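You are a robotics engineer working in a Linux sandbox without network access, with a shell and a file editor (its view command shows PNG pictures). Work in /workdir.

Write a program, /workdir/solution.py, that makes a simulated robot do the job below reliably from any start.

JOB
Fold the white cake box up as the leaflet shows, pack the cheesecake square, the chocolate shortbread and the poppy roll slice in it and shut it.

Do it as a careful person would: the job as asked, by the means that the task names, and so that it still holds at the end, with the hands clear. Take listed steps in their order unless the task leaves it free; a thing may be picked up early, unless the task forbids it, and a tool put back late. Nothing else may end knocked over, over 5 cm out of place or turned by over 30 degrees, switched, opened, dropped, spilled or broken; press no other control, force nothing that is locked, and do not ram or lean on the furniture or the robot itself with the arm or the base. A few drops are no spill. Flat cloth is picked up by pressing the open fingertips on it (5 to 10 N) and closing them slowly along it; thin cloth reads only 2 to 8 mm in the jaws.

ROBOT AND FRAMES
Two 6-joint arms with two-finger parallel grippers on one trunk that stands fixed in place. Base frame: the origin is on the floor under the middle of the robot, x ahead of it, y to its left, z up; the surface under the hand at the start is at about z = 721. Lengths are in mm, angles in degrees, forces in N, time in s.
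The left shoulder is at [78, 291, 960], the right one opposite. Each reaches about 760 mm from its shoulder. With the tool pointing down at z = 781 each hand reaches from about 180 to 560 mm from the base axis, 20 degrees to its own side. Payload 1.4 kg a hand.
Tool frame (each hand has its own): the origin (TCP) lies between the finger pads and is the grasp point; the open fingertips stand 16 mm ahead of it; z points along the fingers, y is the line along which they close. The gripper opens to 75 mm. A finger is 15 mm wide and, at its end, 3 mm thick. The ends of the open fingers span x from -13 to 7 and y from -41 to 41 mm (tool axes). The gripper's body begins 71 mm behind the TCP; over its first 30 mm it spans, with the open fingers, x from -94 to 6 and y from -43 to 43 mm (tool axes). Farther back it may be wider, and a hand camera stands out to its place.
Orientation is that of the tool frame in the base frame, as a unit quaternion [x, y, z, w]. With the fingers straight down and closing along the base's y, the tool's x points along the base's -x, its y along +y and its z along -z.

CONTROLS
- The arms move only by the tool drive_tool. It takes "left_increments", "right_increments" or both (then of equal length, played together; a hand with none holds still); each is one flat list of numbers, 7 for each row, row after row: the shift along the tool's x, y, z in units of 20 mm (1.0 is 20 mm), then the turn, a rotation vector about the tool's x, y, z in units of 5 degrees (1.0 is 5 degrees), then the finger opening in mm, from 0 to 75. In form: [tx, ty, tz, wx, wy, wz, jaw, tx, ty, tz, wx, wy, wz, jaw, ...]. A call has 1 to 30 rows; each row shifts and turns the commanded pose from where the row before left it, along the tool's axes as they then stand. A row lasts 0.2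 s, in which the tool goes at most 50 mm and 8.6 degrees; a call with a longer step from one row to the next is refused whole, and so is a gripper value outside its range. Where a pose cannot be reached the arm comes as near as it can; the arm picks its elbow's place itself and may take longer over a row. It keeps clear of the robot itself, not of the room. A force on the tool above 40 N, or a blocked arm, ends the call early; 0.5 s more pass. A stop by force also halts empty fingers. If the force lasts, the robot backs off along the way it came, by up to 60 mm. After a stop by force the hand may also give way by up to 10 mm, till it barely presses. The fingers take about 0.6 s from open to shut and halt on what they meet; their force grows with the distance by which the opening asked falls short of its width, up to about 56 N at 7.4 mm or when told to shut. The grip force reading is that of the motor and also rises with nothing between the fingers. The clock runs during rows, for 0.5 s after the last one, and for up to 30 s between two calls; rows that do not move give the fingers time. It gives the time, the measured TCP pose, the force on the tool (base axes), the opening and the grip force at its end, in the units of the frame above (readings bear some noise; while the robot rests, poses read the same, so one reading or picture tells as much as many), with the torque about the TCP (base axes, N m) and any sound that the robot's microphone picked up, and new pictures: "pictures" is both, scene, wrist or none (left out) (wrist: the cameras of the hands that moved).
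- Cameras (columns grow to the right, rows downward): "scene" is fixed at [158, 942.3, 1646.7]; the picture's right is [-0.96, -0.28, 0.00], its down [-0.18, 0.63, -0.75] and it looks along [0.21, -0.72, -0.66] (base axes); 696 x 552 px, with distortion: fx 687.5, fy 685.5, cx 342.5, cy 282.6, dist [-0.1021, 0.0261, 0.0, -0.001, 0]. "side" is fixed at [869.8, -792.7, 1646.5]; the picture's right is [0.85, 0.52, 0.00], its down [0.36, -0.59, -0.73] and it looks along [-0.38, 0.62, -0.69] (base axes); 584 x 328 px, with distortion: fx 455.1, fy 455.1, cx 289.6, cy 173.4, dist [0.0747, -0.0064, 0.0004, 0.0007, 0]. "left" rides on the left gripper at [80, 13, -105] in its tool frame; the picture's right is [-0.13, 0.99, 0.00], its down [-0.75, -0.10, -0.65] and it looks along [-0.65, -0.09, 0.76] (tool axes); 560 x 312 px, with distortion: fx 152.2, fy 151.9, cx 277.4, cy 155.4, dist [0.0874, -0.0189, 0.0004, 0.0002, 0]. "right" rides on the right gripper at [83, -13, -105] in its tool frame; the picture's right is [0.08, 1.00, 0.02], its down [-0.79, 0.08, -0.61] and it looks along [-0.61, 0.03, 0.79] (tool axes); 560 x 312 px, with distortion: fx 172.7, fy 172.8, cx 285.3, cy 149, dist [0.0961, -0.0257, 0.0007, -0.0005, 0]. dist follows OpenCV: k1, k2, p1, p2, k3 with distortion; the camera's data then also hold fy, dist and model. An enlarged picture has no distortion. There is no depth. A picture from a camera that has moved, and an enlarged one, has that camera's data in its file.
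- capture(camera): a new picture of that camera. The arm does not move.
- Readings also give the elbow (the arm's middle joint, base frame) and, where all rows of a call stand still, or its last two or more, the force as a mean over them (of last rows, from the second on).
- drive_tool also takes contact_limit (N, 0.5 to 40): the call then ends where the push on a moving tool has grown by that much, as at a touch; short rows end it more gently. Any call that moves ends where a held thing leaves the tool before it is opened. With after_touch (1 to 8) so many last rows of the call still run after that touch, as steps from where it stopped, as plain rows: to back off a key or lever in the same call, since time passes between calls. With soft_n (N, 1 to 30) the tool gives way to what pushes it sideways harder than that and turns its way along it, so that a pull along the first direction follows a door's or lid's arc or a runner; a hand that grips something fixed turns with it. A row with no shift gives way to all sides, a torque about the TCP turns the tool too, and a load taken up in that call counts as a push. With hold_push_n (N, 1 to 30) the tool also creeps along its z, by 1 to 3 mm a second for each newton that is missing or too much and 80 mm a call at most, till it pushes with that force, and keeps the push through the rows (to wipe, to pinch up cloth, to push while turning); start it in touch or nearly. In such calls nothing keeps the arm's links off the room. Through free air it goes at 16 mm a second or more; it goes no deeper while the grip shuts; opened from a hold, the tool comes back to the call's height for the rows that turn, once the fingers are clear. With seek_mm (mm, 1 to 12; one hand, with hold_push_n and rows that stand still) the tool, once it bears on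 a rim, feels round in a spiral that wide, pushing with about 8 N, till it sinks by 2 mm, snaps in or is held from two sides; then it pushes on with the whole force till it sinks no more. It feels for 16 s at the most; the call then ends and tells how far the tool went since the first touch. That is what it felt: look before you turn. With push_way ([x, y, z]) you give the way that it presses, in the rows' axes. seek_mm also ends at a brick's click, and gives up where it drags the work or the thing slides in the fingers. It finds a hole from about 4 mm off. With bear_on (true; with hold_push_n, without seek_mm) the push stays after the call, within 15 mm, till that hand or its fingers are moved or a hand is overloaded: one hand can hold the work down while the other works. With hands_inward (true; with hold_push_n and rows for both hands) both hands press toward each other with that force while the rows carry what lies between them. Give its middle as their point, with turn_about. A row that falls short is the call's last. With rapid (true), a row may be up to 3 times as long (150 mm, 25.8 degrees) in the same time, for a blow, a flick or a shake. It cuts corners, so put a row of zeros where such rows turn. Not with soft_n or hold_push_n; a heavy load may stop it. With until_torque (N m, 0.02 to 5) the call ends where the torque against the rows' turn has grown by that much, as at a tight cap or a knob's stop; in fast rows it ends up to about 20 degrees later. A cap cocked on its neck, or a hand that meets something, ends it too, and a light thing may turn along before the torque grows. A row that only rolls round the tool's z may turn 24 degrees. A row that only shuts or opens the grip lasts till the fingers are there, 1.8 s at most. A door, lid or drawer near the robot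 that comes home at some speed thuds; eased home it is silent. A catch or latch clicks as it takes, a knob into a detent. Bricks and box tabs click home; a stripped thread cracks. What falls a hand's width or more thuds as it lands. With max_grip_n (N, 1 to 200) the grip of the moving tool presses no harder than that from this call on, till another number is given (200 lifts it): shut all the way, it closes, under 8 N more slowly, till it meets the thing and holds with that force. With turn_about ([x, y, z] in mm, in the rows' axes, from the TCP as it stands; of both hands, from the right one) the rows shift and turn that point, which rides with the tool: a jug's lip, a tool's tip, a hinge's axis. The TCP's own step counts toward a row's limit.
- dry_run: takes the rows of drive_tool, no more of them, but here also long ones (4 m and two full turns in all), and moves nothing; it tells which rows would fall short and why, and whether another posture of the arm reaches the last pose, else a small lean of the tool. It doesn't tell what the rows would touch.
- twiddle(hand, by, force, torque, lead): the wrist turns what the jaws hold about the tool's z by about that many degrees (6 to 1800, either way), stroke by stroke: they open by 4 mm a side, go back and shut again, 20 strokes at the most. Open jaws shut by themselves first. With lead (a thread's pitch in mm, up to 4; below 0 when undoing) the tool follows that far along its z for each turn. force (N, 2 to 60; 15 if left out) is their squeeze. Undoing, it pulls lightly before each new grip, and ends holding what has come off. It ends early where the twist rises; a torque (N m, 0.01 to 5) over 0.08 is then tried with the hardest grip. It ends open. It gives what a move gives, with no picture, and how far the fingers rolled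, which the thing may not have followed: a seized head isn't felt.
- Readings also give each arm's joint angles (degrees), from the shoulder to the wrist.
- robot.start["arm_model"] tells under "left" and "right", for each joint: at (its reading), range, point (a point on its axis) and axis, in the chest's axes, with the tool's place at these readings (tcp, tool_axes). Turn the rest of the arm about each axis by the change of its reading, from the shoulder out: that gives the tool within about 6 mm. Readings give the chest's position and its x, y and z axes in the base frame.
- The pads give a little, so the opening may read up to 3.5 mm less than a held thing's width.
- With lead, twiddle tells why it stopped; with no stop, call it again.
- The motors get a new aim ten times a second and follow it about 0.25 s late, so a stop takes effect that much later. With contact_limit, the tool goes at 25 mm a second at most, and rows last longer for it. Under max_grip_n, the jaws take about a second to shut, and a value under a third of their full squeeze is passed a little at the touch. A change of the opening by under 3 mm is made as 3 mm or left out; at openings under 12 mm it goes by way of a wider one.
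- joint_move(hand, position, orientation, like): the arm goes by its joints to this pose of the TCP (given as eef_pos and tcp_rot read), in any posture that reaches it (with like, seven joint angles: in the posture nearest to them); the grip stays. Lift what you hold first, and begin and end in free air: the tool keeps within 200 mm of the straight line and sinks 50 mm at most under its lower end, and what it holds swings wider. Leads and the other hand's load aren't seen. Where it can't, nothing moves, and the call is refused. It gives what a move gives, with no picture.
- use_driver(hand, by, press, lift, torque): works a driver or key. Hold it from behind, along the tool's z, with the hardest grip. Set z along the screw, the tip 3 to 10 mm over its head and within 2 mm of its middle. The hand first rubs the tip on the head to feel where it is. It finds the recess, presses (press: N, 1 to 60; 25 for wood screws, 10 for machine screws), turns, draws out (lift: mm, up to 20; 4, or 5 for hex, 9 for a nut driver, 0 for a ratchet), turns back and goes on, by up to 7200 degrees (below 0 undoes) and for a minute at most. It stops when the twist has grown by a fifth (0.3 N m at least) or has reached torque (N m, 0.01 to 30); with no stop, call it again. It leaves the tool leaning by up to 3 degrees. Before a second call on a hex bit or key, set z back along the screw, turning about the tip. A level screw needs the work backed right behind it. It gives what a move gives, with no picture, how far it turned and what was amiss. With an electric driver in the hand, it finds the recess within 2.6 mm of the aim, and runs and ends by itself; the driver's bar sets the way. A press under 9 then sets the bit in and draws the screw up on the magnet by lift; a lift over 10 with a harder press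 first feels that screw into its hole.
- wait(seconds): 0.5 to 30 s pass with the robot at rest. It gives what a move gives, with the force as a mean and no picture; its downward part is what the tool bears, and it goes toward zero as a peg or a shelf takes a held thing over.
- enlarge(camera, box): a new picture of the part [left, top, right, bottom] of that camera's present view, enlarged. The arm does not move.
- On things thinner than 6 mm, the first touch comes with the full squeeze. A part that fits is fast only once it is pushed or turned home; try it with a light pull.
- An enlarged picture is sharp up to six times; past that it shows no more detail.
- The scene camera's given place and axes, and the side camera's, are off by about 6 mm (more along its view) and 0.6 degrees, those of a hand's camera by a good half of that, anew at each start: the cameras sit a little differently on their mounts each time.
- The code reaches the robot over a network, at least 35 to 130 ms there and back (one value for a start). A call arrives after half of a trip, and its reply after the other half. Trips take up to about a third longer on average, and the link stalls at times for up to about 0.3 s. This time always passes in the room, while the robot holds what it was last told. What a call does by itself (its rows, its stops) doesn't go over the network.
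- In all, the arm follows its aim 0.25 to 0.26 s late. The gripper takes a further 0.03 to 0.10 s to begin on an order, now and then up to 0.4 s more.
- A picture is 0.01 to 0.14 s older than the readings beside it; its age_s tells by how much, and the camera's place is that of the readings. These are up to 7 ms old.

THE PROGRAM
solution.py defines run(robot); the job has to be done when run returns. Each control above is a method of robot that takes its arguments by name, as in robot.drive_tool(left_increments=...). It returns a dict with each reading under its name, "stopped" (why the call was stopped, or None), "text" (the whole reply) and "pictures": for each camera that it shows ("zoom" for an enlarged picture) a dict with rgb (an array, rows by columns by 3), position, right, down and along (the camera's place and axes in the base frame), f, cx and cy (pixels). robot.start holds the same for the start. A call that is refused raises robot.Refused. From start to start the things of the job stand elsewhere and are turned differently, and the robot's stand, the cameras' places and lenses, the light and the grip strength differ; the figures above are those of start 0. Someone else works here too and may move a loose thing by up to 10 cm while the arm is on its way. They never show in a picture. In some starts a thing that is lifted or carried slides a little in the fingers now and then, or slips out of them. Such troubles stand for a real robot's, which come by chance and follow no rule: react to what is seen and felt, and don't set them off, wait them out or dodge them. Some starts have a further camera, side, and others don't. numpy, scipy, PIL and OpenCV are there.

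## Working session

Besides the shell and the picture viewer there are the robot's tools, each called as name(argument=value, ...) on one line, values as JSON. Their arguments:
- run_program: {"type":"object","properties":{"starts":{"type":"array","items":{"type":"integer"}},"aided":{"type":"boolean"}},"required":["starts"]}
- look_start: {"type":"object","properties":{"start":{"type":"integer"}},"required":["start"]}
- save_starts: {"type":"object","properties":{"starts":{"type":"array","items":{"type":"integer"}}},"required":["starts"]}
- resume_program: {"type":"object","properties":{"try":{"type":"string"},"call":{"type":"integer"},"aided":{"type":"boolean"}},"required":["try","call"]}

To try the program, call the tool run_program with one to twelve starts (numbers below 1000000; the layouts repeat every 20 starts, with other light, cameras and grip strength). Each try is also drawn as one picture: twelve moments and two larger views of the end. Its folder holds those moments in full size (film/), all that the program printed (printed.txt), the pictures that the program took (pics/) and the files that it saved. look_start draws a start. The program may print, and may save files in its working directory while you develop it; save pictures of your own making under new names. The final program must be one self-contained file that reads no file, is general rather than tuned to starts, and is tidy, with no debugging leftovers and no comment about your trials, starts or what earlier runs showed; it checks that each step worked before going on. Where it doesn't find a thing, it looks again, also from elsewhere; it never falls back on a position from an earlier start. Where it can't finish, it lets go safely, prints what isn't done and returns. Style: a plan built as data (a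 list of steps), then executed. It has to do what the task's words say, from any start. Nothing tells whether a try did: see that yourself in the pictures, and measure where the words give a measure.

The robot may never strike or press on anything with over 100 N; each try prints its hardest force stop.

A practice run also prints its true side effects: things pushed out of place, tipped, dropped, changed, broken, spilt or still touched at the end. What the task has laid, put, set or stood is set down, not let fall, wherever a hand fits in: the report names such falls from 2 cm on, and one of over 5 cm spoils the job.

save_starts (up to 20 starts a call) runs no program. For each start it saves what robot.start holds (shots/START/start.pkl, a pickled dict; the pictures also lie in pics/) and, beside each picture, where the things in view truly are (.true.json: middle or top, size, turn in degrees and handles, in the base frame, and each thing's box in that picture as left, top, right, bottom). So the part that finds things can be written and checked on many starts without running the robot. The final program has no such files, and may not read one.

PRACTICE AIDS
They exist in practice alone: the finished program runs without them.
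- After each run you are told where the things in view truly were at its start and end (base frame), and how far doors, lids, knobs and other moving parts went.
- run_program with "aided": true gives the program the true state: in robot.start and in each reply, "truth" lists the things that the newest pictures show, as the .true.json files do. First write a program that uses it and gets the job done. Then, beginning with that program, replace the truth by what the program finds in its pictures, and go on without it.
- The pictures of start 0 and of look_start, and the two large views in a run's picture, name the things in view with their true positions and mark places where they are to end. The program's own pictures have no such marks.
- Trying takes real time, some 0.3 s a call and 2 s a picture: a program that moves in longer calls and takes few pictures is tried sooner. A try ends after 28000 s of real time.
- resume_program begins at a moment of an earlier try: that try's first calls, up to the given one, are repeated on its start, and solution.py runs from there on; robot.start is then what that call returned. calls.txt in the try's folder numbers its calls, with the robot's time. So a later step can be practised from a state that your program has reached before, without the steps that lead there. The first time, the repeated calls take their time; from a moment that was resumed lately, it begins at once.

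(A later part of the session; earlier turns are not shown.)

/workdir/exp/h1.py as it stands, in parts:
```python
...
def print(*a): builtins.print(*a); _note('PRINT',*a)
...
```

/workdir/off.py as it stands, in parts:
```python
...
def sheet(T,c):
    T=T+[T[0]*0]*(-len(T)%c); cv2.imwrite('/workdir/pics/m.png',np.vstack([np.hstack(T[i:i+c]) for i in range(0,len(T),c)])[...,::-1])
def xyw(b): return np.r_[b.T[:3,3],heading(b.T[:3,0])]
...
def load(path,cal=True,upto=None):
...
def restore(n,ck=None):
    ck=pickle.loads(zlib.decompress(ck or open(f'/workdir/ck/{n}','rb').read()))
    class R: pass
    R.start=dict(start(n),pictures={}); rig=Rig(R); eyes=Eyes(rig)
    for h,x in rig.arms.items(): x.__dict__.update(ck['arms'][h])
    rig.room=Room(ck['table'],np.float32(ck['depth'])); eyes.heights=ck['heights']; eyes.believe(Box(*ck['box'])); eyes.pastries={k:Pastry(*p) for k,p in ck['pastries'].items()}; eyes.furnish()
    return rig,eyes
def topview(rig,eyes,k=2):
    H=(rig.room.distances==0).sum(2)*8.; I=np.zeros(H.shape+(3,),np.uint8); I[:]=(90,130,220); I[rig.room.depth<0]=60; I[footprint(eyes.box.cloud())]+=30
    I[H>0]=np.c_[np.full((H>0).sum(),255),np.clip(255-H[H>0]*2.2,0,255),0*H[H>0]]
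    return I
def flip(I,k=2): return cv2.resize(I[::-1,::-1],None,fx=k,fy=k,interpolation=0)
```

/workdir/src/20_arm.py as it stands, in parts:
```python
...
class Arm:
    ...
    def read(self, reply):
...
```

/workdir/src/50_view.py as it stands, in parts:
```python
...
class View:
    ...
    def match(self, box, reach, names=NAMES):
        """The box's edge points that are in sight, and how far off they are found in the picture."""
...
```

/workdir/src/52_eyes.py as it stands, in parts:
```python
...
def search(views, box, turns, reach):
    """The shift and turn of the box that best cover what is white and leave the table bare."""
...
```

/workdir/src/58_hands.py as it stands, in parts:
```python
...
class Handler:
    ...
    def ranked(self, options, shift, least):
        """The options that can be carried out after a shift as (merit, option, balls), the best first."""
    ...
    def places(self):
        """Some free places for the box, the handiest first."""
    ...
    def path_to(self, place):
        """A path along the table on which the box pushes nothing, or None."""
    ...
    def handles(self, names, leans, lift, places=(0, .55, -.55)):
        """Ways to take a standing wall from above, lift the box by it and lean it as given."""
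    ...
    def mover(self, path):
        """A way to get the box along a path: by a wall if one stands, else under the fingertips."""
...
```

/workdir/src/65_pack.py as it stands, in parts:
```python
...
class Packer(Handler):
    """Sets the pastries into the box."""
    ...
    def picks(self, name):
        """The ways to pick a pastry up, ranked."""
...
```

```bash
cd /workdir && cat > seepics.py <<'E'
import sys,pickle,cv2,numpy as np
# seepics.py run cols call call ... : raw pictures taken at those calls
d=pickle.load(open(f'runs/{sys.argv[1]}/d.pkl','rb')); cols=int(sys.argv[2]); P=[]
for n in sys.argv[3:]:
    for v in d['views']:
        if v[5]==int(n):
            I=cv2.imdecode(v[0]['rgb'],1)[...,::-1]
            if v[2] is None: I=cv2.resize(I[130:390,60:527],(560,312),interpolation=cv2.INTER_CUBIC) if I.shape[0]>400 else cv2.resize(I,(560,312))
            I=cv2.resize(I,(560,312)).copy(); cv2.putText(I,n,(5,20),0,.6,(0,0,255),2); P.append(I)
while len(P)%cols: P.append(0*P[0])
cv2.imwrite('pics/m.png',np.vstack([np.hstack(P[i:i+cols]) for i in range(0,len(P),cols)]))
E
python3 seepics.py 058_start65 3 684 687 686 700 701 702
```

```text
(no output)
```

View /workdir/pics/m.png

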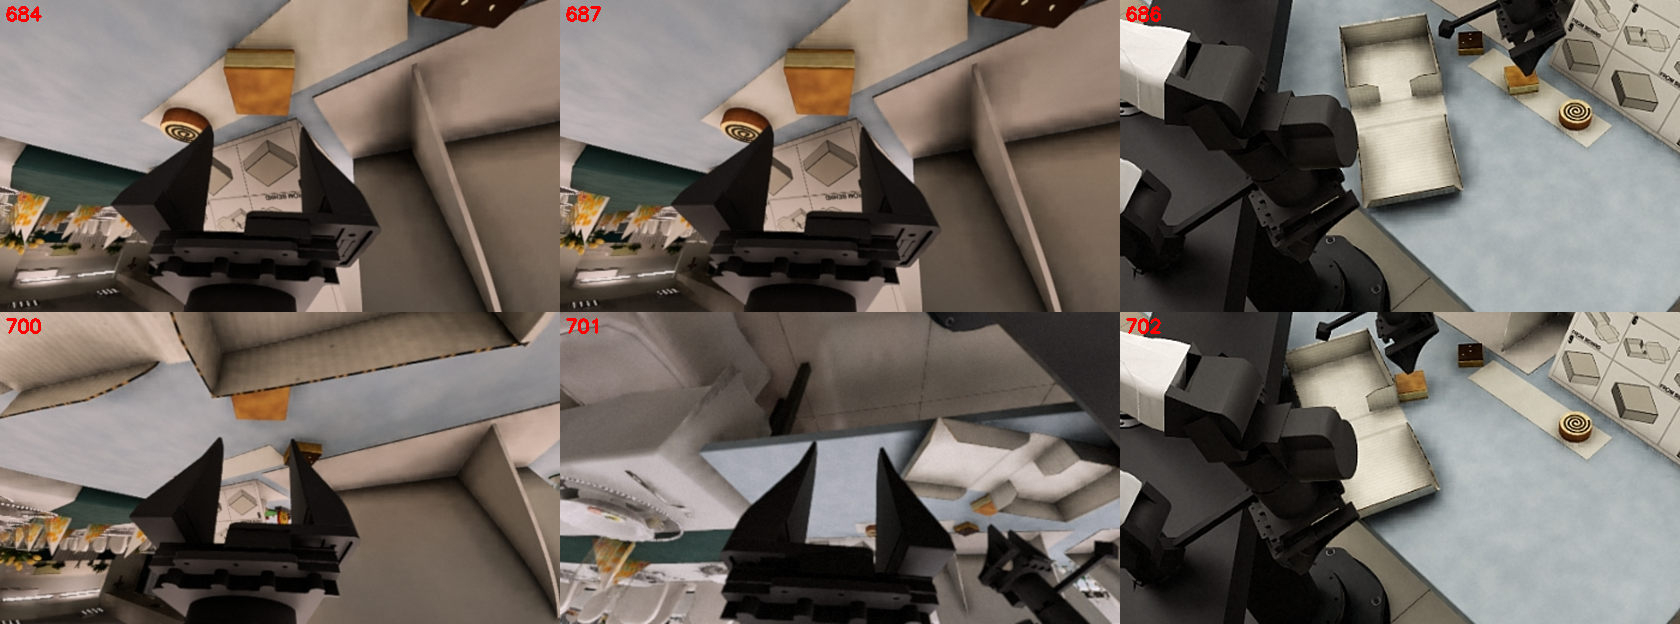

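```bash
cd /workdir && ./lg 058_start65 705 900 | cut -c1-260; cat off.py | sed -n 1,80p | cut -c1-260; cat t1.py | cut -c1-260
```

```text
058_start65 #705 |feN-4
#705 pack cheesecake square #708 |feN-4 merit 15 pack L (0 180) 0 (35 -35) 90 #712 |feN-4 fl-4 inspect 68.1 [ 0.2 -1.3 0. ] 0.5 54.5 #725 box[253,150,721]y19t0 bw=0 chee[39,-35,13] |feN-4 fl-5 #728 |feN-4 lid-4 fl-5
#728 pack chocolate shortbread #731 |feN-4 fl-6 PRINT Trouble on trying to pack chocolate shortbread: there is no room for it #734 |feN-5 fl-7 aside chocolate shortbread L [560. -20. 722.6] #738 |[ 2.6 -1.8 -0.7]feN-5 fl-7 inspect 95.8 [ 6.9 12.7 0. ] 12.7 47.
#745 pack chocolate shortbread #748 |[ 2.7 -1.4 -0.7]feN-5 fl-7 PRINT Trouble on trying to pack chocolate shortbread: there is no room for it #751 |[ 2.5 -1. -0.7]feN-5 fl-7 aside chocolate shortbread L [560. -20. 722.6] #755 |[ 2.4 -1.2 -0.7]feF-4 feN-5 fl-7 
#776 pack chocolate shortbread #779 |[ 2.6 -1.6 -0.7]feF-4 feN-5 fl-8 PRINT Trouble on trying to pack chocolate shortbread: there is no room for it #784 |[ 2.3 -1.3 -0.6]feF-4 feN-5 wt-4 fl-8
#784 pack chocolate shortbread #787 |[ 2.4 -1.1 -0.7]feF-4 feN-5 wt-4 fl-8 PRINT Trouble on trying to pack chocolate shortbread: there is no room for it #792 |[ 2.2 -0.8 -0.6]feF-4 feN-5 wt-4 fl-8
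#792 pack chocolate shortbread #795 |[ 2.4 -1.1 -0.6]feF-4 feN-5 wt-4 fl-8 PRINT Trouble on trying to pack chocolate shortbread: there is no room for it #800 |[ 2.3 -1.2 -0.6]feF-4 feN-5 wt-4 fl-8
#800 pack chocolate shortbread #803 |[ 2.2 -1.1 -0.6]feF-4 feN-5 wt-5 fl-8 PRINT Trouble on trying to pack chocolate shortbread: there is no room for it #808 |[ 2.3 -0.7 -0.7]feF-4 feN-5 wt-5 fl-8
#808 pack chocolate shortbread #811 |[ 2.2 -1. -0.7]feF-4 feN-5 wt-5 fl-8 PRINT Trouble on trying to pack chocolate shortbread: there is no room for it #816 |[ 2.2 -0.9 -0.6]feF-5 feN-5 wt-5 fl-8 PRINT Stopped since 7 tries to pack chocolate shortbread have fa
END 817 box[253,150,721]y19t0 sF=90 sN=91 feF=90 feN=90 beF=93 beN=92 fw=90 wt=86 iw=93 lid=4 wF=97 wN=99 fl=67 chee[39,-35,13] t1368
import glob,pickle,sys
def note(*a): pass
exec(''.join(open(f).read() for f in sorted(glob.glob('/workdir/src/*.py'))))
np.set_printoptions(precision=1,suppress=True,linewidth=200)
def start(n): return pickle.load(open(f'/workdir/shots/{n}/start.pkl','rb'))
import json,time
def things(n): return {t['name']:t for f in glob.glob(f'/workdir/shots/{n}/pics/*true.json') for t in json.load(open(f))['things']}
def draw(v,box,reach=3,k=2):
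    I=cv2.resize(v.rgb,None,fx=k,fy=k,interpolation=cv2.INTER_CUBIC); m=v.match(box,reach)
    for p,n,o,f,r in zip(v.project(m.points)[0],m.normals,m.offsets,m.found,m.rim):
        cv2.circle(I,tuple(np.int32(np.rint((p+.5)*k-.5))),1,((0,255,0) if r else (0,0,255)) if f and abs(o)<1.3 else (255,0,0),-1)
    return I
def sheet(T,c):
    T=T+[T[0]*0]*(-len(T)%c); cv2.imwrite('/workdir/pics/m.png',np.vstack([np.hstack(T[i:i+c]) for i in range(0,len(T),c)])[...,::-1])
def xyw(b): return np.r_[b.T[:3,3],heading(b.T[:3,0])]
class D: pass
def load(path,cal=True,upto=None):
    d=D(); d.__dict__.update(pickle.load(open(path+'/d.pkl','rb'))); d.arms={h:Arm(d.start,h) for h in HANDS}; d.raw=d.views
    if cal:
        for h in HANDS: d.arms[h].errors=d.errors[h]
    def view(i,palette=None):
        p,table,a,T,f,n=d.raw[i]; p=dict(p); p['rgb']=cv2.imdecode(p['rgb'],1); arm=None
        if a: arm=d.arms[a[0]]; arm.q,arm.way,arm.push=a[1:]
        v=View(p,table,arm,palette); v.true=Box(T,f); v.n=n; return v
    d.view=view; d.views=[view(i) for i in range(len(d.raw))[:upto]]
    return d
import zlib
def restore(n,ck=None):
    ck=pickle.loads(zlib.decompress(ck or open(f'/workdir/ck/{n}','rb').read()))
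    class R: pass
    R.start=dict(start(n),pictures={}); rig=Rig(R); eyes=Eyes(rig)
    for h,x in rig.arms.items(): x.__dict__.update(ck['arms'][h])
    rig.room=Room(ck['table'],np.float32(ck['depth'])); eyes.heights=ck['heights']; eyes.believe(Box(*ck['box'])); eyes.pastries={k:Pastry(*p) for k,p in ck['pastries'].items()}; eyes.furnish()
    return rig,eyes
def topview(rig,eyes,k=2):
    H=(rig.room.distances==0).sum(2)*8.; I=np.zeros(H.shape+(3,),np.uint8); I[:]=(90,130,220); I[rig.room.depth<0]=60; I[footprint(eyes.box.cloud())]+=30
    I[H>0]=np.c_[np.full((H>0).sum(),255),np.clip(255-H[H>0]*2.2,0,255),0*H[H>0]]
    return I
def flip(I,k=2): return cv2.resize(I[::-1,::-1],None,fx=k,fy=k,interpolation=0)
from off import *
class Stop(Exception): pass
def at(n,title):
    c=pickle.load(open(f'/tmp/m{n}/d.pkl','rb'))['cks']; k=next(int(l.split()[0][1:]) for l in open(f'/tmp/m{n}/log.txt') if l[0]=='#' and title in l)
    return restore(n,c[k])
if __name__=='__main__':
  for n in (11,9):
    rig,eyes=at(n,'raise'); F=Folder(rig,eyes); print(xyw(eyes.box))
    def arrange(rate,moves=3):
        t0=time.time(); P=list(F.paths()); t1=time.time(); R=[(rate(p[-1],0)[0],p) for p in P]; print(len(P),t1-t0,time.time()-t1)
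        for m,p in sorted(R,key=by_merit)[::-1][:4]: print(round(m,1),p[-1][:2,3],round(heading(p[-1][:3,0])),bool(F.mover(p)))
        raise Stop
    F.arrange=arrange
    try: F.raise_back()
    except Stop: pass
  rig,eyes=at(5,'poppy'); P=Packer(rig,eyes); n='poppy roll slice'; print(eyes.pastries[n]); print([(round(m,1),o.hand,o.detail) for m,o,_ in P.picks(n)][:8])
  p=eyes.pastries[n]; eyes.furnish(but=n)
  for hand in HANDS:
    for pitch in (44,48,52,56,60):
      a=rig.arms[hand]; S=[(round(a.spare([raised(T,45),T]),1),az,round(min(rig.gaps(hand,a.ik([T])[0],75)[2],99),1),round((rig.room.from_things(b[0])-b[1]).min(),1)) for az in range(-36,54,9) for T in [astride_pastry(p.foot,az,-pitch)] for b in [rig.sweep(han
      S2=[(round(a.spare([raised(T,45),T]),1),az,round((b[0][0,FINGERS:,2]-b[1][FINGERS:]-rig.room.table).min(),1),round((rig.room.from_things(b[0])-b[1]).min(),1)) for az in range(144,234,9) for T in [astride_pastry(p.foot,az,pitch)] for b in [rig.sweep(hand,
      print(hand,pitch,np.array(sorted(S2)[-2:]).ravel())
```

```bash
cd /workdir && ./lg 058_start62 818 1000 t | cut -c1-200 | head -110
```

```text
058_start62 #818 popp[-2,34,11] |[0.6 2.8 0.1]feF-5 feN-6 #821 |[0.6 2.9 0.1]feF-5 feN-6
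#821 shut lid merit 9.8 [(R (180 0)) (L (front wall 0 0 1)) (L (180 0)) (L (180 15))]
#822 l[-1 89 74] e[-1 -1 1] w44.2
#823 r[-1 -357 85] e[-1 -2 0] w0 g33 #826 |[1.7 3.1 0.1]feF-4 feN-5
#827 l[-2 89 18] e[-2 -1 0] w44.2
#828 l[-3 89 17] e[-3 -1 -1] w5.6 g56 box[338,191,714]y5t0 wt=89 chee[30,-34,13] choc[-35,-36,10] popp[-2,32,11]
#829 r[-1 -338 13] e[-1 -3 -1] w0 g32
#830 l[-2 96 17] e[-2 2 -0] w5.6 g56 box[338,196,729]y5t10 iw=92 bw=2 lid=-2 chee[30,-31,19] choc[-34,-33,16] popp[-2,34,5]
#831 r[1 -288 56] e[1 -5 -6] w0 g33 box[338,200,728]y5t10 bw=0 lid=-1 fl=67 chee[31,-30,19] choc[-34,-33,17] popp[-2,35,6]
#832 l[-3 95 17] e[-3 5 -1] w5.6 g56 box[338,198,714]y5t0 iw=91 lid=0 fl=66 chee[30,-34,13] choc[-35,-35,10] popp[-2,33,11]
#833 r[-2 -63 202] e[-2 -1 1] w0 g32 choc[-35,-36,10] popp[-2,32,11] #837 box[338,197,714]y5t0 wt=89 choc[-35,-35,10] popp[-2,33,11] |feF-5 feN-5 PRINT Trouble on trying to shut lid: lid has not come 
#838 l[0 84 17] e[-1 2 -1] w19.6 box[338,197,714]y5t0 chee[30,-33,13] choc[-35,-35,10] popp[-2,33,11]
#839 l[1 84 96] e[-0 1 -2] w19.6
#840 r[-1 -70 202] e[-2 -1 1] w0 g33 #843 |[1.8 2.4 0. ]feF-4 feN-4
#843 shut lid merit 9.5 [(R (180 -15)) (L (front wall -15 0 1)) (L (180 -15)) (L (180 15))]
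#844 l[-2 88 72] e[-2 -2 -1] w43.7
#845 r[4 -356 84] e[-1 -0 -2] w0 g33 #848 |[-0.5 2.3 0.3]feF-4 feN-4
#849 l[-2 89 16] e[-2 -1 -2] w43.7
#850 l[-2 89 16] e[-2 -1 -2] w5.6 g56 box[338,200,714]y5t0 chee[30,-35,13] choc[-35,-36,10] popp[-2,32,11]
#851 r[1 -338 15] e[-5 -2 0] w0 g34
#852 l[-2 97 16] e[-2 4 -2] w5.6 g57 box[337,207,729]y5t10 iw=92 bw=1 lid=-2 chee[30,-32,19] choc[-35,-34,16] popp[-2,33,5]
#853 r[8 -288 60] e[2 -4 -3] w0 g33 box[338,209,728]y6t9 bw=0 lid=-1 chee[30,-31,19] choc[-36,-33,17] popp[-1,34,6]
#854 l[-3 94 16] e[-3 4 -2] w5.6 g56 box[337,204,714]y6t0 wt=90 iw=91 lid=0 chee[30,-34,13] choc[-36,-35,10] popp[-3,32,11]
#855 r[5 -64 203] e[-0 -1 1] w0 g33 #859 box[337,204,714]y5t0 wt=90 chee[30,-34,13] choc[-35,-36,10] popp[-3,32,11] |[0.2 2. 0.8]feF-4 feN-4 PRINT Trouble on trying to shut lid: lid has not come up
#860 l[0 84 18] e[-0 1 0] w19.6 wt=89 iw=90
#861 l[-5 84 96] e[0 1 -1] w19.6
#862 r[5 -70 203] e[-0 -1 1] w0 g33 #865 box[337,204,714]y6t0 wt=89 iw=90 choc[-36,-35,10] |
#865 shut lid merit 8.1 [(R (180 -15)) (L (front wall -15 -0.55 1)) (L (180 0)) (L (180 0))]
#866 l[45 88 73] e[-2 -1 0] w43.7
#867 r[4 -357 84] e[-2 -1 -2] w0 g33 #870 |[-0.7 2.6 -0.1]feN-4
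#871 l[46 90 18] e[-2 0 0] w43.7
#872 l[45 90 17] e[-3 1 -1] w5.6 g56 box[337,208,714]y6t0 wt=90 iw=91 chee[29,-36,13] choc[-35,-38,10] popp[-3,31,11]
#873 r[5 -339 16] e[-1 -2 1] w0 g33 chee[29,-35,13]
#874 l[45 96 17] e[-3 3 -1] w5.6 g57 box[336,212,730]y6t10 wt=89 iw=92 bw=2 lid=-2 chee[30,-32,19] choc[-35,-35,17] popp[-2,32,5]
#875 r[12 -303 52] e[6 -19 -11] w0 g32 box[337,216,730]y6t10 bw=14 fl=70 choc[-35,-35,16] popp[-3,33,5]
#876 l[46 98 17] e[-2 8 -1] w5.6 g56 box[336,216,714]y6t0 wt=90 iw=91 bw=12 lid=2 fl=67 chee[30,-35,13] choc[-35,-37,10] popp[-2,31,11]
#877 r[5 -65 201] e[-0 -3 -1] w0 g33 bw=89 lid=8 fl=66 #881 box[336,216,714]y6t0 wt=90 iw=91 bw=89 lid=8 chee[30,-35,13] choc[-35,-37,10] popp[-2,31,11] |[ 0.5 -3.3 0.3]feF-4 feN-4 bw+4 lid-5
#882 l[46 87 18] e[-1 4 0] w5.6 g56 box[337,212,714]y6t0 bw=90 choc[-35,-38,10]
#883 l[47 86 19] e[-0 2 1] w43.7 wt=89 iw=90
#884 l[47 85 71] e[-1 2 -2] w43.7 #887 box[337,212,714]y6t0 wt=89 iw=90 bw=90 choc[-35,-38,10] |[-0.3 2.7 -0.1]feN-4 lid-4
#888 l[-4 92 21] e[-4 -2 -1] w0 g43
#889 r[5 -26 82] e[-1 -0 1] w0 g32 lid=67
#890 l[-2 74 153] e[-2 0 -2] w0 g43
#891 l[-2 67 97] e[-2 -1 0] w55.7 lid=68
#892 r[3 -93 41] e[-2 0 -1] w0 g33
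#893 l[-2 56 98] e[-2 2 1] w29.1 bw=88 lid=71 fl=109
#894 l[-2 62 75] e[-2 1 0] w29.1 lid=80 fl=108
#895 l[-1 65 73] e[-1 -1 1] w32.2 lid=83 fl=93 choc[-35,-37,10]
#896 l[-0 61 68] e[-0 1 -0] w21.3 beF=90 beN=90 bw=87 lid=86 fl=92 choc[-35,-38,10]
#897 l[-3 61 53] e[-3 -1 1] w21.3 bw=88 lid=92 fl=88
#899 l[-2 61 53] e[-2 -1 1] w21.3
#900 l[-0 60 127] e[-0 -1 -0] w21.3
#901 r[-13 -141 86] e[-0 -1 -4] w0 g33 #904 beF=90 beN=90 bw=88 lid=92 fl=88 |[ 0.5 2.1 -0.1]feN-4 fl-21
#904 shut lid PRINT Trouble on trying to shut lid: there is no room for it
#905 l[-1 61 127] e[-0 -1 -1] w21.3
#906 r[-13 -140 86] e[-0 -1 -4] w0 g33 #909 |feN-4 fl-20 PRINT Stopped since 4 tries to shut lid have failed. Not done: shut lid
#910 l[-59 135 190] e[-2 -2 1] w21.3
#911 r[-115 -540 188] e[1 1 -2] w0 g33
END 911 box[337,212,714]y6t0 sF=91 sN=90 feF=90 feN=90 beF=90 beN=90 fw=90 wt=89 iw=90 bw=88 lid=92 wF=98 wN=97 fl=88 chee[30,-35,13] choc[-35,-38,10] popp[-2,31,11] t1360
```

```bash
cd /workdir && ./lg 058_start62 | cut -c1-330 | tail -32 | head -24; grep -n "flap" runs/058_start62/log.txt | cut -c1-80
```

```text
#0 find blank cal [298.8 166.8 715.8 5.1] [cheesecake square chocolate shortbread poppy roll slice] #61 box[308,171,714]y6t0 |
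#61 prise far side table [(L (0 1 20))] #79 box[306,170,714]y6t0 sF=1 |
#79 prise far side table [(L (0 1 20))] #96 box[303,169,714]y6t0 sF=14 |
#96 prise far side table [(L (0 1 20))] #113 box[299,168,714]y6t0 sF=33 |
#113 stand far side up [(L (0 1 20))] #127 box[297,166,714]y6t0 sF=70 |
#127 crease far side square [(L (-0.7 1 0))] #140 box[293,166,714]y6t0 sF=89 feF=-8 beF=-8 |
#140 prise near side table move 3 [340. 130. 11.] #153 box[350,132,714]y11t0 | [(L (0.35 -1 9))] #171 box[358,132,714]y10t0 sN=4 |
#171 prise near side table [(L (0 -1 9))] #188 box[362,133,714]y10t0 sN=26 |
#188 stand near side up [(L (-0.35 -1 20))] #202 box[362,139,714]y10t0 sN=68 feF=-7 |
#202 crease near side square [(L (0 -1 0))] #215 box[369,142,714]y9t0 sF=88 sN=85 |
#215 turn far front ear in [(L (18 186 -1 0)) (R ((0 -115) 240 -45))] #236 sF=89 feF=94 |[0.5 2.6 0.6]
#236 turn near front ear in [(L (16 -15 -1 2)) (R ((0 -180) 240 -45))] #255 sN=82 feN=94 |
#255 roll front wall over ears [(L (180 0)) (R (near side -15 0.8 1))] #295 box[368,139,714]y10t0 sN=91 feF=90 feN=90 fw=90 wt=87 iw=92 |[ 2.2 5.3 -0.6]sN-6 feF+5 feN+5 fw-17 iw-92
#295 roll front wall over ears [(L (180 0)) (R (near side -15 0.8 1))] #300 |[ 2.1 3.5 -0.3]sN-5 feF+5 feN+5 fw-17 iw-92 #323 box[371,141,714]y10t0 sN=92 wN=1 |[ 0.8 3.5 -0.4]sN-5
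#323 turn far back ear in merit 11.9 [(L (14
...CUT...
stand near wing up merit 9.4 [(R (-0.7 -1 27))] #610 |[1.4 2.2 0.2]feF-5 feN-5 #620 box[366,140,714]y19t0 wN=70 |[1.3 2.1 0.4]feF-4 feN-5
#620 crease near wing square #625 |[2.3 3.5 0.2]feF-4 feN-4 move 6.6 [344. 120. 4.] #634 box[356,127,714]y6t0 |feF-4 [(R (0.35 -1 12))] #639 |feF-4 feN-4 #648 box[356,130,714]y6t0 wN=97 |feF-4 feN-4
#648 prise flap table #653 |feF-4 feN-4 move 7.8 [334. 132. 5.] #662 box[343,135,714]y6t0 beF=92 |[2.1 0.8 0.2]feF-4 feN-5 [(R (0.7 -1 9))] #667 |[2.1 1.1 0.1]feF-4 feN-5 #680 box[344,145,714]y6t0 fl=0 |[ 0.8 2.8 -0. ]feF-4 feN-5
#680 prise flap table [(R (0.7 -1 14))] #684 |feF-4 feN-5 #697 box[345,154,714]y5t0 |[0.9 2.3 0.7]feF-4 feN-5
#697 prise flap table [(R (0.7 -1 14))] #701 |feF-4 feN-5 #714 box[345,165,714]y5t0 fl=15 |feF-4 feN-5
#714 prise flap table [(R (0.35 -1 9))] #718 |feF-4 feN-5
#725 r[-36 -317 25] e[-4 -19 9] w48.7 box[345,185,714]y5t0 fl=33 {stopped: stopped in row 16 (R hand): force on tool passed its limit at 40 N (readings are from after stop) PRINT Trouble on trying to prise flap table: stopped in row 16 (R hand): force on tool passed its limit at 40 N (readings are from after stop); commanded pos
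#733 stand flap up [(R (0.7 -1 14))] #737 |[1.5 2.4 0. ]feF-5 feN-5 #747 box[338,188,714]y5t0 fl=66 |[1.6 2.7 0.2]feF-5 feN-5
533:#648 prise the flap off the table cpu48
560:#680 prise the flap off the table cpu51
575:#697 prise the flap off the table cpu52
590:#714 prise the flap off the table cpu53
602:PRINT Trouble on trying to prise the flap off the table: stopped in row 16 (
607:#733 stand the flap up cpu54
```

```bash
cd /workdir && ./lg 058_start62 667 727 t | cut -c1-170 | head -60; ./lg 058_start62 272 323 t | cut -c1-170
```

```text
058_start62 #667 |[2.1 1.1 0.1]feF-4 feN-5
#668 r[-54 -329 17] e[-1 1 0] w75
#669 r[-55 -329 3] e[-2 1 1] w75
#670 r[-54 -314 3] e[-1 4 0] w75 box[344,143,714]y6t0
#671 r[-53 -314 -0] e[0 0 0] w75 box[344,144,714]y6t0
#672 r[-53 -313 -2] e[1 1 -0] w75
#673 r[-54 -314 -2] e[0 0 -0] w70 g12
#674 r[-54 -310 11] e[0 -1 -0] w59.1 fl=0
#676 r[-55 -314 6] e[-1 2 2] w75 box[344,145,714]y6t0
#677 r[-57 -315 67] e[-3 1 -2] w75 #680 box[344,145,714]y6t0 fl=0 |[ 0.8 2.8 -0. ]feF-4 feN-5
#680 prise flap table [(R (0.7 -1 14))]
#681 r[-47 -329 68] e[-0 2 -0] w75 #684 |feF-4 feN-5
#685 r[-53 -329 16] e[-1 2 -0] w75
#686 r[-56 -329 3] e[-4 1 -0] w75
#687 r[-56 -315 3] e[-4 3 0] w75 box[344,153,714]y5t0
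#688 r[-56 -314 -0] e[-0 0 -0] w75 box[345,153,714]y5t0
#689 r[-56 -314 -1] e[-0 0 -0] w75
#690 r[-56 -315 -1] e[0 -0 -0] w70.3 g13 box[345,154,714]y5t0
#691 r[-57 -311 11] e[-0 -1 -0] w59.4
#693 r[-57 -314 6] e[-1 3 2] w75
#694 r[-60 -315 67] e[-3 2 -3] w75 #697 box[345,154,714]y5t0 |[0.9 2.3 0.7]feF-4 feN-5
#697 prise flap table [(R (0.7 -1 14))]
#698 r[-49 -329 67] e[-2 2 -1] w75 #701 |feF-4 feN-5
#702 r[-54 -329 17] e[-2 2 1] w75
#703 r[-55 -329 4] e[-3 2 1] w75
#704 r[-55 -314 3] e[-2 5 0] w75 box[345,163,714]y5t0
#705 r[-55 -313 -0] e[-0 0 -1] w75
#706 r[-54 -313 -2] e[0 0 -0] w75
#707 r[-54 -314 -2] e[0 -0 -0] w70 g12 box[345,164,714]y5t0
#708 r[-55 -312 12] e[-0 -3 -0] w60.8 g4 fl=35
#710 r[-56 -313 7] e[-1 3 2] w75 box[345,165,714]y5t0 fl=15
#711 r[-57 -315 67] e[-2 1 -3] w75 #714 box[345,165,714]y5t0 fl=15 |feF-4 feN-5
#714 prise flap table [(R (0.35 -1 9))]
#715 r[-25 -329 67] e[-2 1 -1] w75 #718 |feF-4 feN-5
#719 r[-32 -328 18] e[-3 0 2] w75
#720 r[-32 -328 4] e[-2 0 2] w75
#721 r[-33 -313 3] e[-3 4 1] w75 box[345,172,714]y5t0
#722 r[-33 -312 -0] e[-0 1 0] w75 box[345,173,714]y5t0
#723 r[-32 -312 -2] e[0 1 -1] w75
#724 r[-32 -313 -2] e[0 -0 -1] w70.8 g10
#725 r[-36 -317 25] e[-4 -19 9] w48.7 box[345,185,714]y5t0 fl=33 {stopped: stopped in row 16 (R hand): force on tool passed its limit at 40 N (readings are from after sto
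058_start62
#272 l[-2 82 18] e[-2 -5 0] w5.6 g56 sF=89 feF=90 feN=90 wt=74 iw=106
#273 l[-3 82 18] e[-3 -5 0] w6.2 g9
#274 l[-2 82 5] e[-2 -5 -0] w6.4 g9 wt=85 iw=95
#275 l[-2 82 5] e[-2 -5 0] w6.2 g9 box[366,137,714]y9t0 wt=86
#276 l[-2 77 9] e[-2 -3 1] w22.4 wt=85 iw=94
#277 l[-2 77 9] e[-2 -3 1] w22.4
#278 l[-5 82 10] e[-5 -5 -10] w5.6 g56 box[366,137,714]y10t0 iw=95
#279 l[-4 83 10] e[-4 -4 -10] w6.2 g10
#280 l[-5 83 6] e[-5 -4 1] w6.2 g10 wt=86
#281 l[-4 83 6] e[-4 -4 1] w6.2 g10 iw=94
#282 l[-3 78 9] e[-3 -1 1] w22.1 iw=93
#283 l[-1 77 7] e[-1 -3 2] w22.1
#284 l[-4 83 11] e[-4 -4 -12] w5.6 g56 box[366,137,714]y9t0 iw=95
#285 l[-5 83 11] e[-5 -4 -12] w6.2 g10
#286 l[-4 83 5] e[-4 -4 -0] w6.4 g10 box[366,138,714]y10t0 wt=87 iw=94
#287 l[-4 83 5] e[-4 -4 0] w6.2 g10 iw=93
#288 l[-2 77 8] e[-2 -2 0] w22.1 iw=92
#289 l[-2 77 74] e[-2 -2 -1] w22.1
#290 r[-88 -71 21] e[-3 -1 3] w1.1 g56 box[368,139,715]y10t0 sN=91
#291 r[-91 -71 15] e[-2 -1 -3] w43.7 box[368,139,714]y10t0
#292 r[-93 -72 69] e[-1 -2 -4] w43.7 #295 box[368,139,714]y10t0 sN=91 feF=90 feN=90 fw=90 wt=87 iw=92 |[ 2.2 5.3 -0.6]sN-6 feF+5 feN+5 fw-17 iw-92
#295 roll front wall over ears [(L (180 0)) (R (near side -15 0.8 1))]
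#296 r[-92 -71 71] e[-1 -1 -2] w43.7
#297 l[-2 210 60] e[-2 -0 0] w30.2 #300 |[ 2.1 3.5 -0.3]sN-5 feF+5 feN+5 fw-17 iw-92
#301 r[-91 -69 20] e[-3 0 2] w43.7
#302 r[-90 -69 20] e[-3 1 2] w1.1 g56 box[368,140,717]y10t2 sN=89 bw=1
#303 l[-3 210 3] e[-3 -0 1] w0 g43
#304 r[-91 -72 47] e[-5 -2 -6] w1.1 g56 box[366,135,741]y9t2 bw=-3 lid=-2
#305 l[-3 188 -1] e[-3 4 2] w0 g43
#306 r[-90 -70 20] e[-3 -0 2] w1.1 g56 box[368,139,717]y10t2 bw=0 lid=0 wN=1
#307 r[-89 -68 20] e[-2 1 2] w1.1 g56 bw=1
#308 l[-5 121 72] e[-5 1 -1] w56
#309 r[-89 -68 19] e[-3 2 1] w1.1 g56 box[368,139,714]y10t0 sN=92 bw=0
#310 l[-2 77 21] e[-1 -2 -0] w28.8
#311 l[-1 78 13] e[-1 -2 1] w22.4
#312 l[-1 84 14] e[-1 -3 -4] w5.6 g56 iw=93 {heard: click click}
#313 l[-3 86 14] e[-3 -2 -4] w6.2 g9
#314 l[-2 85 6] e[-2 -2 1] w6.2 g10
#315 l[-2 85 6] e[-2 -2 1] w6.2 g10
#316 l[-2 80 8] e[-2 0 0] w22.1 iw=92
#317 l[-2 79 72] e[-2 -1 -3] w22.1
#318 r[-85 -68 22] e[0 2 4] w1.1 g56 box[371,141,716]y10t0
#319 r[-90 -72 15] e[-2 -2 -3] w44.5 box[371,141,714]y10t0
#320 r[-93 -72 69] e[-2 -3 -4] w44.5 #323 box[371,141,714]y10t0 sN=92 wN=1 |[ 0.8 3.5 -0.4]sN-5
#323 turn far back ear in merit 11.9 [(L (14 174 1 4)) (R ((-45 -290) 180 -45))]
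```

```bash
cd /workdir && cat > t2.py <<'E'
from off import *
d=pickle.load(open('runs/058_start65/d.pkl','rb'))
rig,eyes=restore(5,d['cks'][728]); P=Packer(rig,eyes); n='chocolate shortbread'
print(xyw(eyes.box),eyes.pastries[n]); print([(round(m,1),o.hand,o.detail) for m,o,_ in P.picks(n)][:8])
pl=P.places(); print(len(pl)); c=[0,0]
for p in pl[:40]:
    path=P.path_to(p); c[0]+=bool(path); c[1]+=bool(path and P.mover(path))
print(c)
for w in ("front wall","near side","far side"):
    print(w,[(round(m,1),o.hand,o.detail) for m,o,_ in P.ranked(list(P.handles([w],[0],3)),np.eye(4),0)][:3])
I=[flip(topview(rig,eyes))]
rig,eyes=restore(5,d['cks'][784]); P=Packer(rig,eyes)
print(xyw(eyes.box),eyes.pastries); print([(round(m,1),o.hand,o.detail) for m,o,_ in P.picks(n)][:8])
I+=[flip(topview(rig,eyes))]; sheet(I,2)
E
python3 t2.py; ./lg 058_start65 728 790 | cut -c1-700
python3 - <<'E'
import re,glob,collections
S=collections.defaultdict(list)
for f in sorted(glob.glob('/workdir/runs/05[5678]_*/log.txt')):
    t=open(f).read()
    cur={}
    for part in re.split(r'\n(?=#\d+ [a-z])',t):
        m=re.match(r'#\d+ prise the (.*?) off',part)
        key=m and {'far side':'sF','near side':'sN','far wing':'wF','near wing':'wN','flap':'fl'}[m[1]]
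        before=cur.get(key,0)
        for l in part.split('\n'):
            if 'look#' in l:
                for k,v in re.findall(r'(\w+)=(-?\d+)',l.split('|')[0]): cur[k]=int(v)
        c=re.search(r"chosen \[\('(\w+)', \(([-.\d]+), (-?1), (\d+)\)",part)
        if m and c and before<6: S[key,c[4]].append(int(cur.get(key,0)>=8)); S['hand',c[1],c[3]].append(int(cur.get(key,0)>=8)); S['pitch',c[4]].append(int(cur.get(key,0)>=8));S['along',key,abs(float(c[2]))].append(int(cur.get(key,0)>=8))
for k in sorted(S): print(k,sum(S[k]),'/',len(S[k]),end='; ')
E
```

```text
[254.4 148.8 722.4  17.6] Pastry(foot=array([497.1, 195.7, 722.6]), yaw=np.float64(-16.839591105844804), width=np.float64(47.45691614953165), height=np.float64(15.623494467955858), corners=4)
[(np.float64(8.6), 'left', (40, 270)), (np.float64(8.6), 'left', (42, 270)), (np.float64(8.6), 'left', (44, 180)), (np.float64(8.6), 'left', (44, 270)), (np.float64(8.6), 'left', (46, 180)), (np.float64(8.6), 'left', (46, 270)), (np.float64(8.6), 'left', (48, 180)), (np.float64(8.6), 'left', (48, 270))]
147
[40, 0]
front wall []
near side []
far side [(np.float64(12.0), 'left', ('far side', 0, 0, 1)), (np.float64(12.0), 'left', ('far side', 0, 0.55, 1)), (np.float64(12.0), 'left', ('far side', 0, -0.55, 1))]
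[255.  149.2 722.4  17.6] {'cheesecake square': Pastry(foot=array([299. , 126.4, 723.2]), yaw=np.float64(107.60273030695434), width=np.float64(54.52238867780467), height=np.float64(22.60753681831399), corners=4), 'chocolate shortbread': Pastry(foot=array([560. , -20. , 722.6]), yaw=np.float64(64.93266320442922), width=np.float64(47.18356509652265), height=np.float64(16.74111670217925), corners=4), 'poppy roll slice': Pastry(foot=array([682.5, -11.8, 722.6]), yaw=np.float64(-2.6207366069716738), width=np.float64(55.021465735683904), height=np.float64(19.004428551666702), corners=20)}
[(np.float64(12.0), 'left', (32, 90)), (np.float64(12.0), 'right', (32, 180)), (np.float64(12.0), 'left', (36, 90)), (np.float64(12.0), 'right', (36, 180)), (np.float64(12.0), 'left', (40, 90)), (np.float64(12.0), 'right', (40, 90)), (np.float64(12.0), 'right', (40, 180)), (np.float64(12.0), 'left', (42, 90))]
058_start65 #728 |feN-4 lid-4 fl-5
#728 pack chocolate shortbread #731 |feN-4 fl-6 PRINT Trouble on trying to pack chocolate shortbread: there is no room for it #734 |feN-5 fl-7 aside chocolate shortbread L [560. -20. 722.6] #738 |[ 2.6 -1.8 -0.7]feN-5 fl-7 inspect 95.8 [ 6.9 12.7 0. ] 12.7 47.7 #745 |[ 2.5 -1.4 -0.7]feN-5 fl-7
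#745 pack chocolate shortbread #748 |[ 2.7 -1.4 -0.7]feN-5 fl-7 PRINT Trouble on trying to pack chocolate shortbread: there is no room for it #751 |[ 2.5 -1. -0.7]feN-5 fl-7 aside chocolate shortbread L [560. -20. 722.6] #755 |[ 2.4 -1.2 -0.7]feF-4 feN-5 fl-7 inspect 97.9 [-2. -0.7 0. ] 0 47.2 #771 |[ 2.6 -1.4 -0.7]feF-4 feN-5 fl-7 #776 |[ 2.2 -1. -0.6]feF-4 feN-5 fl-8
#776 pack chocolate shortbread #779 |[ 2.6 -1.6 -0.7]feF-4 feN-5 fl-8 PRINT Trouble on trying to pack chocolate shortbread: there is no room for it #784 |[ 2.3 -1.3 -0.6]feF-4 feN-5 wt-4 fl-8
#784 pack chocolate shortbread #787 |[ 2.4 -1.1 -0.7]feF-4 feN-5 wt-4 fl-8 PRINT Trouble on trying to pack chocolate shortbread: there is no room for it
('along', 'fl', 0.35) 3 / 3; ('along', 'fl', 0.7) 3 / 6; ('along', 'sF', 0.0) 4 / 7; ('along', 'sF', 0.35) 3 / 4; ('along', 'sF', 0.7) 6 / 8; ('along', 'sN', 0.0) 6 / 6; ('along', 'sN', 0.35) 5 / 8; ('along', 'sN', 0.7) 2 / 3; ('along', 'wF', 0.0) 5 / 6; ('along', 'wF', 0.35) 1 / 1; ('along', 'wF', 0.7) 4 / 4; ('along', 'wN', 0.0) 1 / 5; ('along', 'wN', 0.35) 3 / 9; ('along', 'wN', 0.7) 3 / 4; ('fl', '14') 1 / 2; ('fl', '9') 5 / 7; ('hand', 'left', '-1') 6 / 10; ('hand', 'left', '1') 17 / 22; ('hand', 'right', '-1') 17 / 26; ('hand', 'right', '1') 9 / 16; ('pitch', '14') 4 / 6; ('pitch', '20') 32 / 41; ('pitch', '27') 4 / 5; ('pitch', '9') 9 / 22; ('sF', '14') 2 / 3; ('sF', '20') 9 / 12; ('sF', '27') 2 / 3; ('sF', '9') 0 / 1; ('sN', '20') 11 / 12; ('sN', '9') 2 / 5; ('wF', '14') 1 / 1; ('wF', '20') 6 / 6; ('wF', '27') 1 / 1; ('wF', '9') 2 / 3; ('wN', '20') 6 / 11; ('wN', '27') 1 / 1; ('wN', '9') 0 / 6; 
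```

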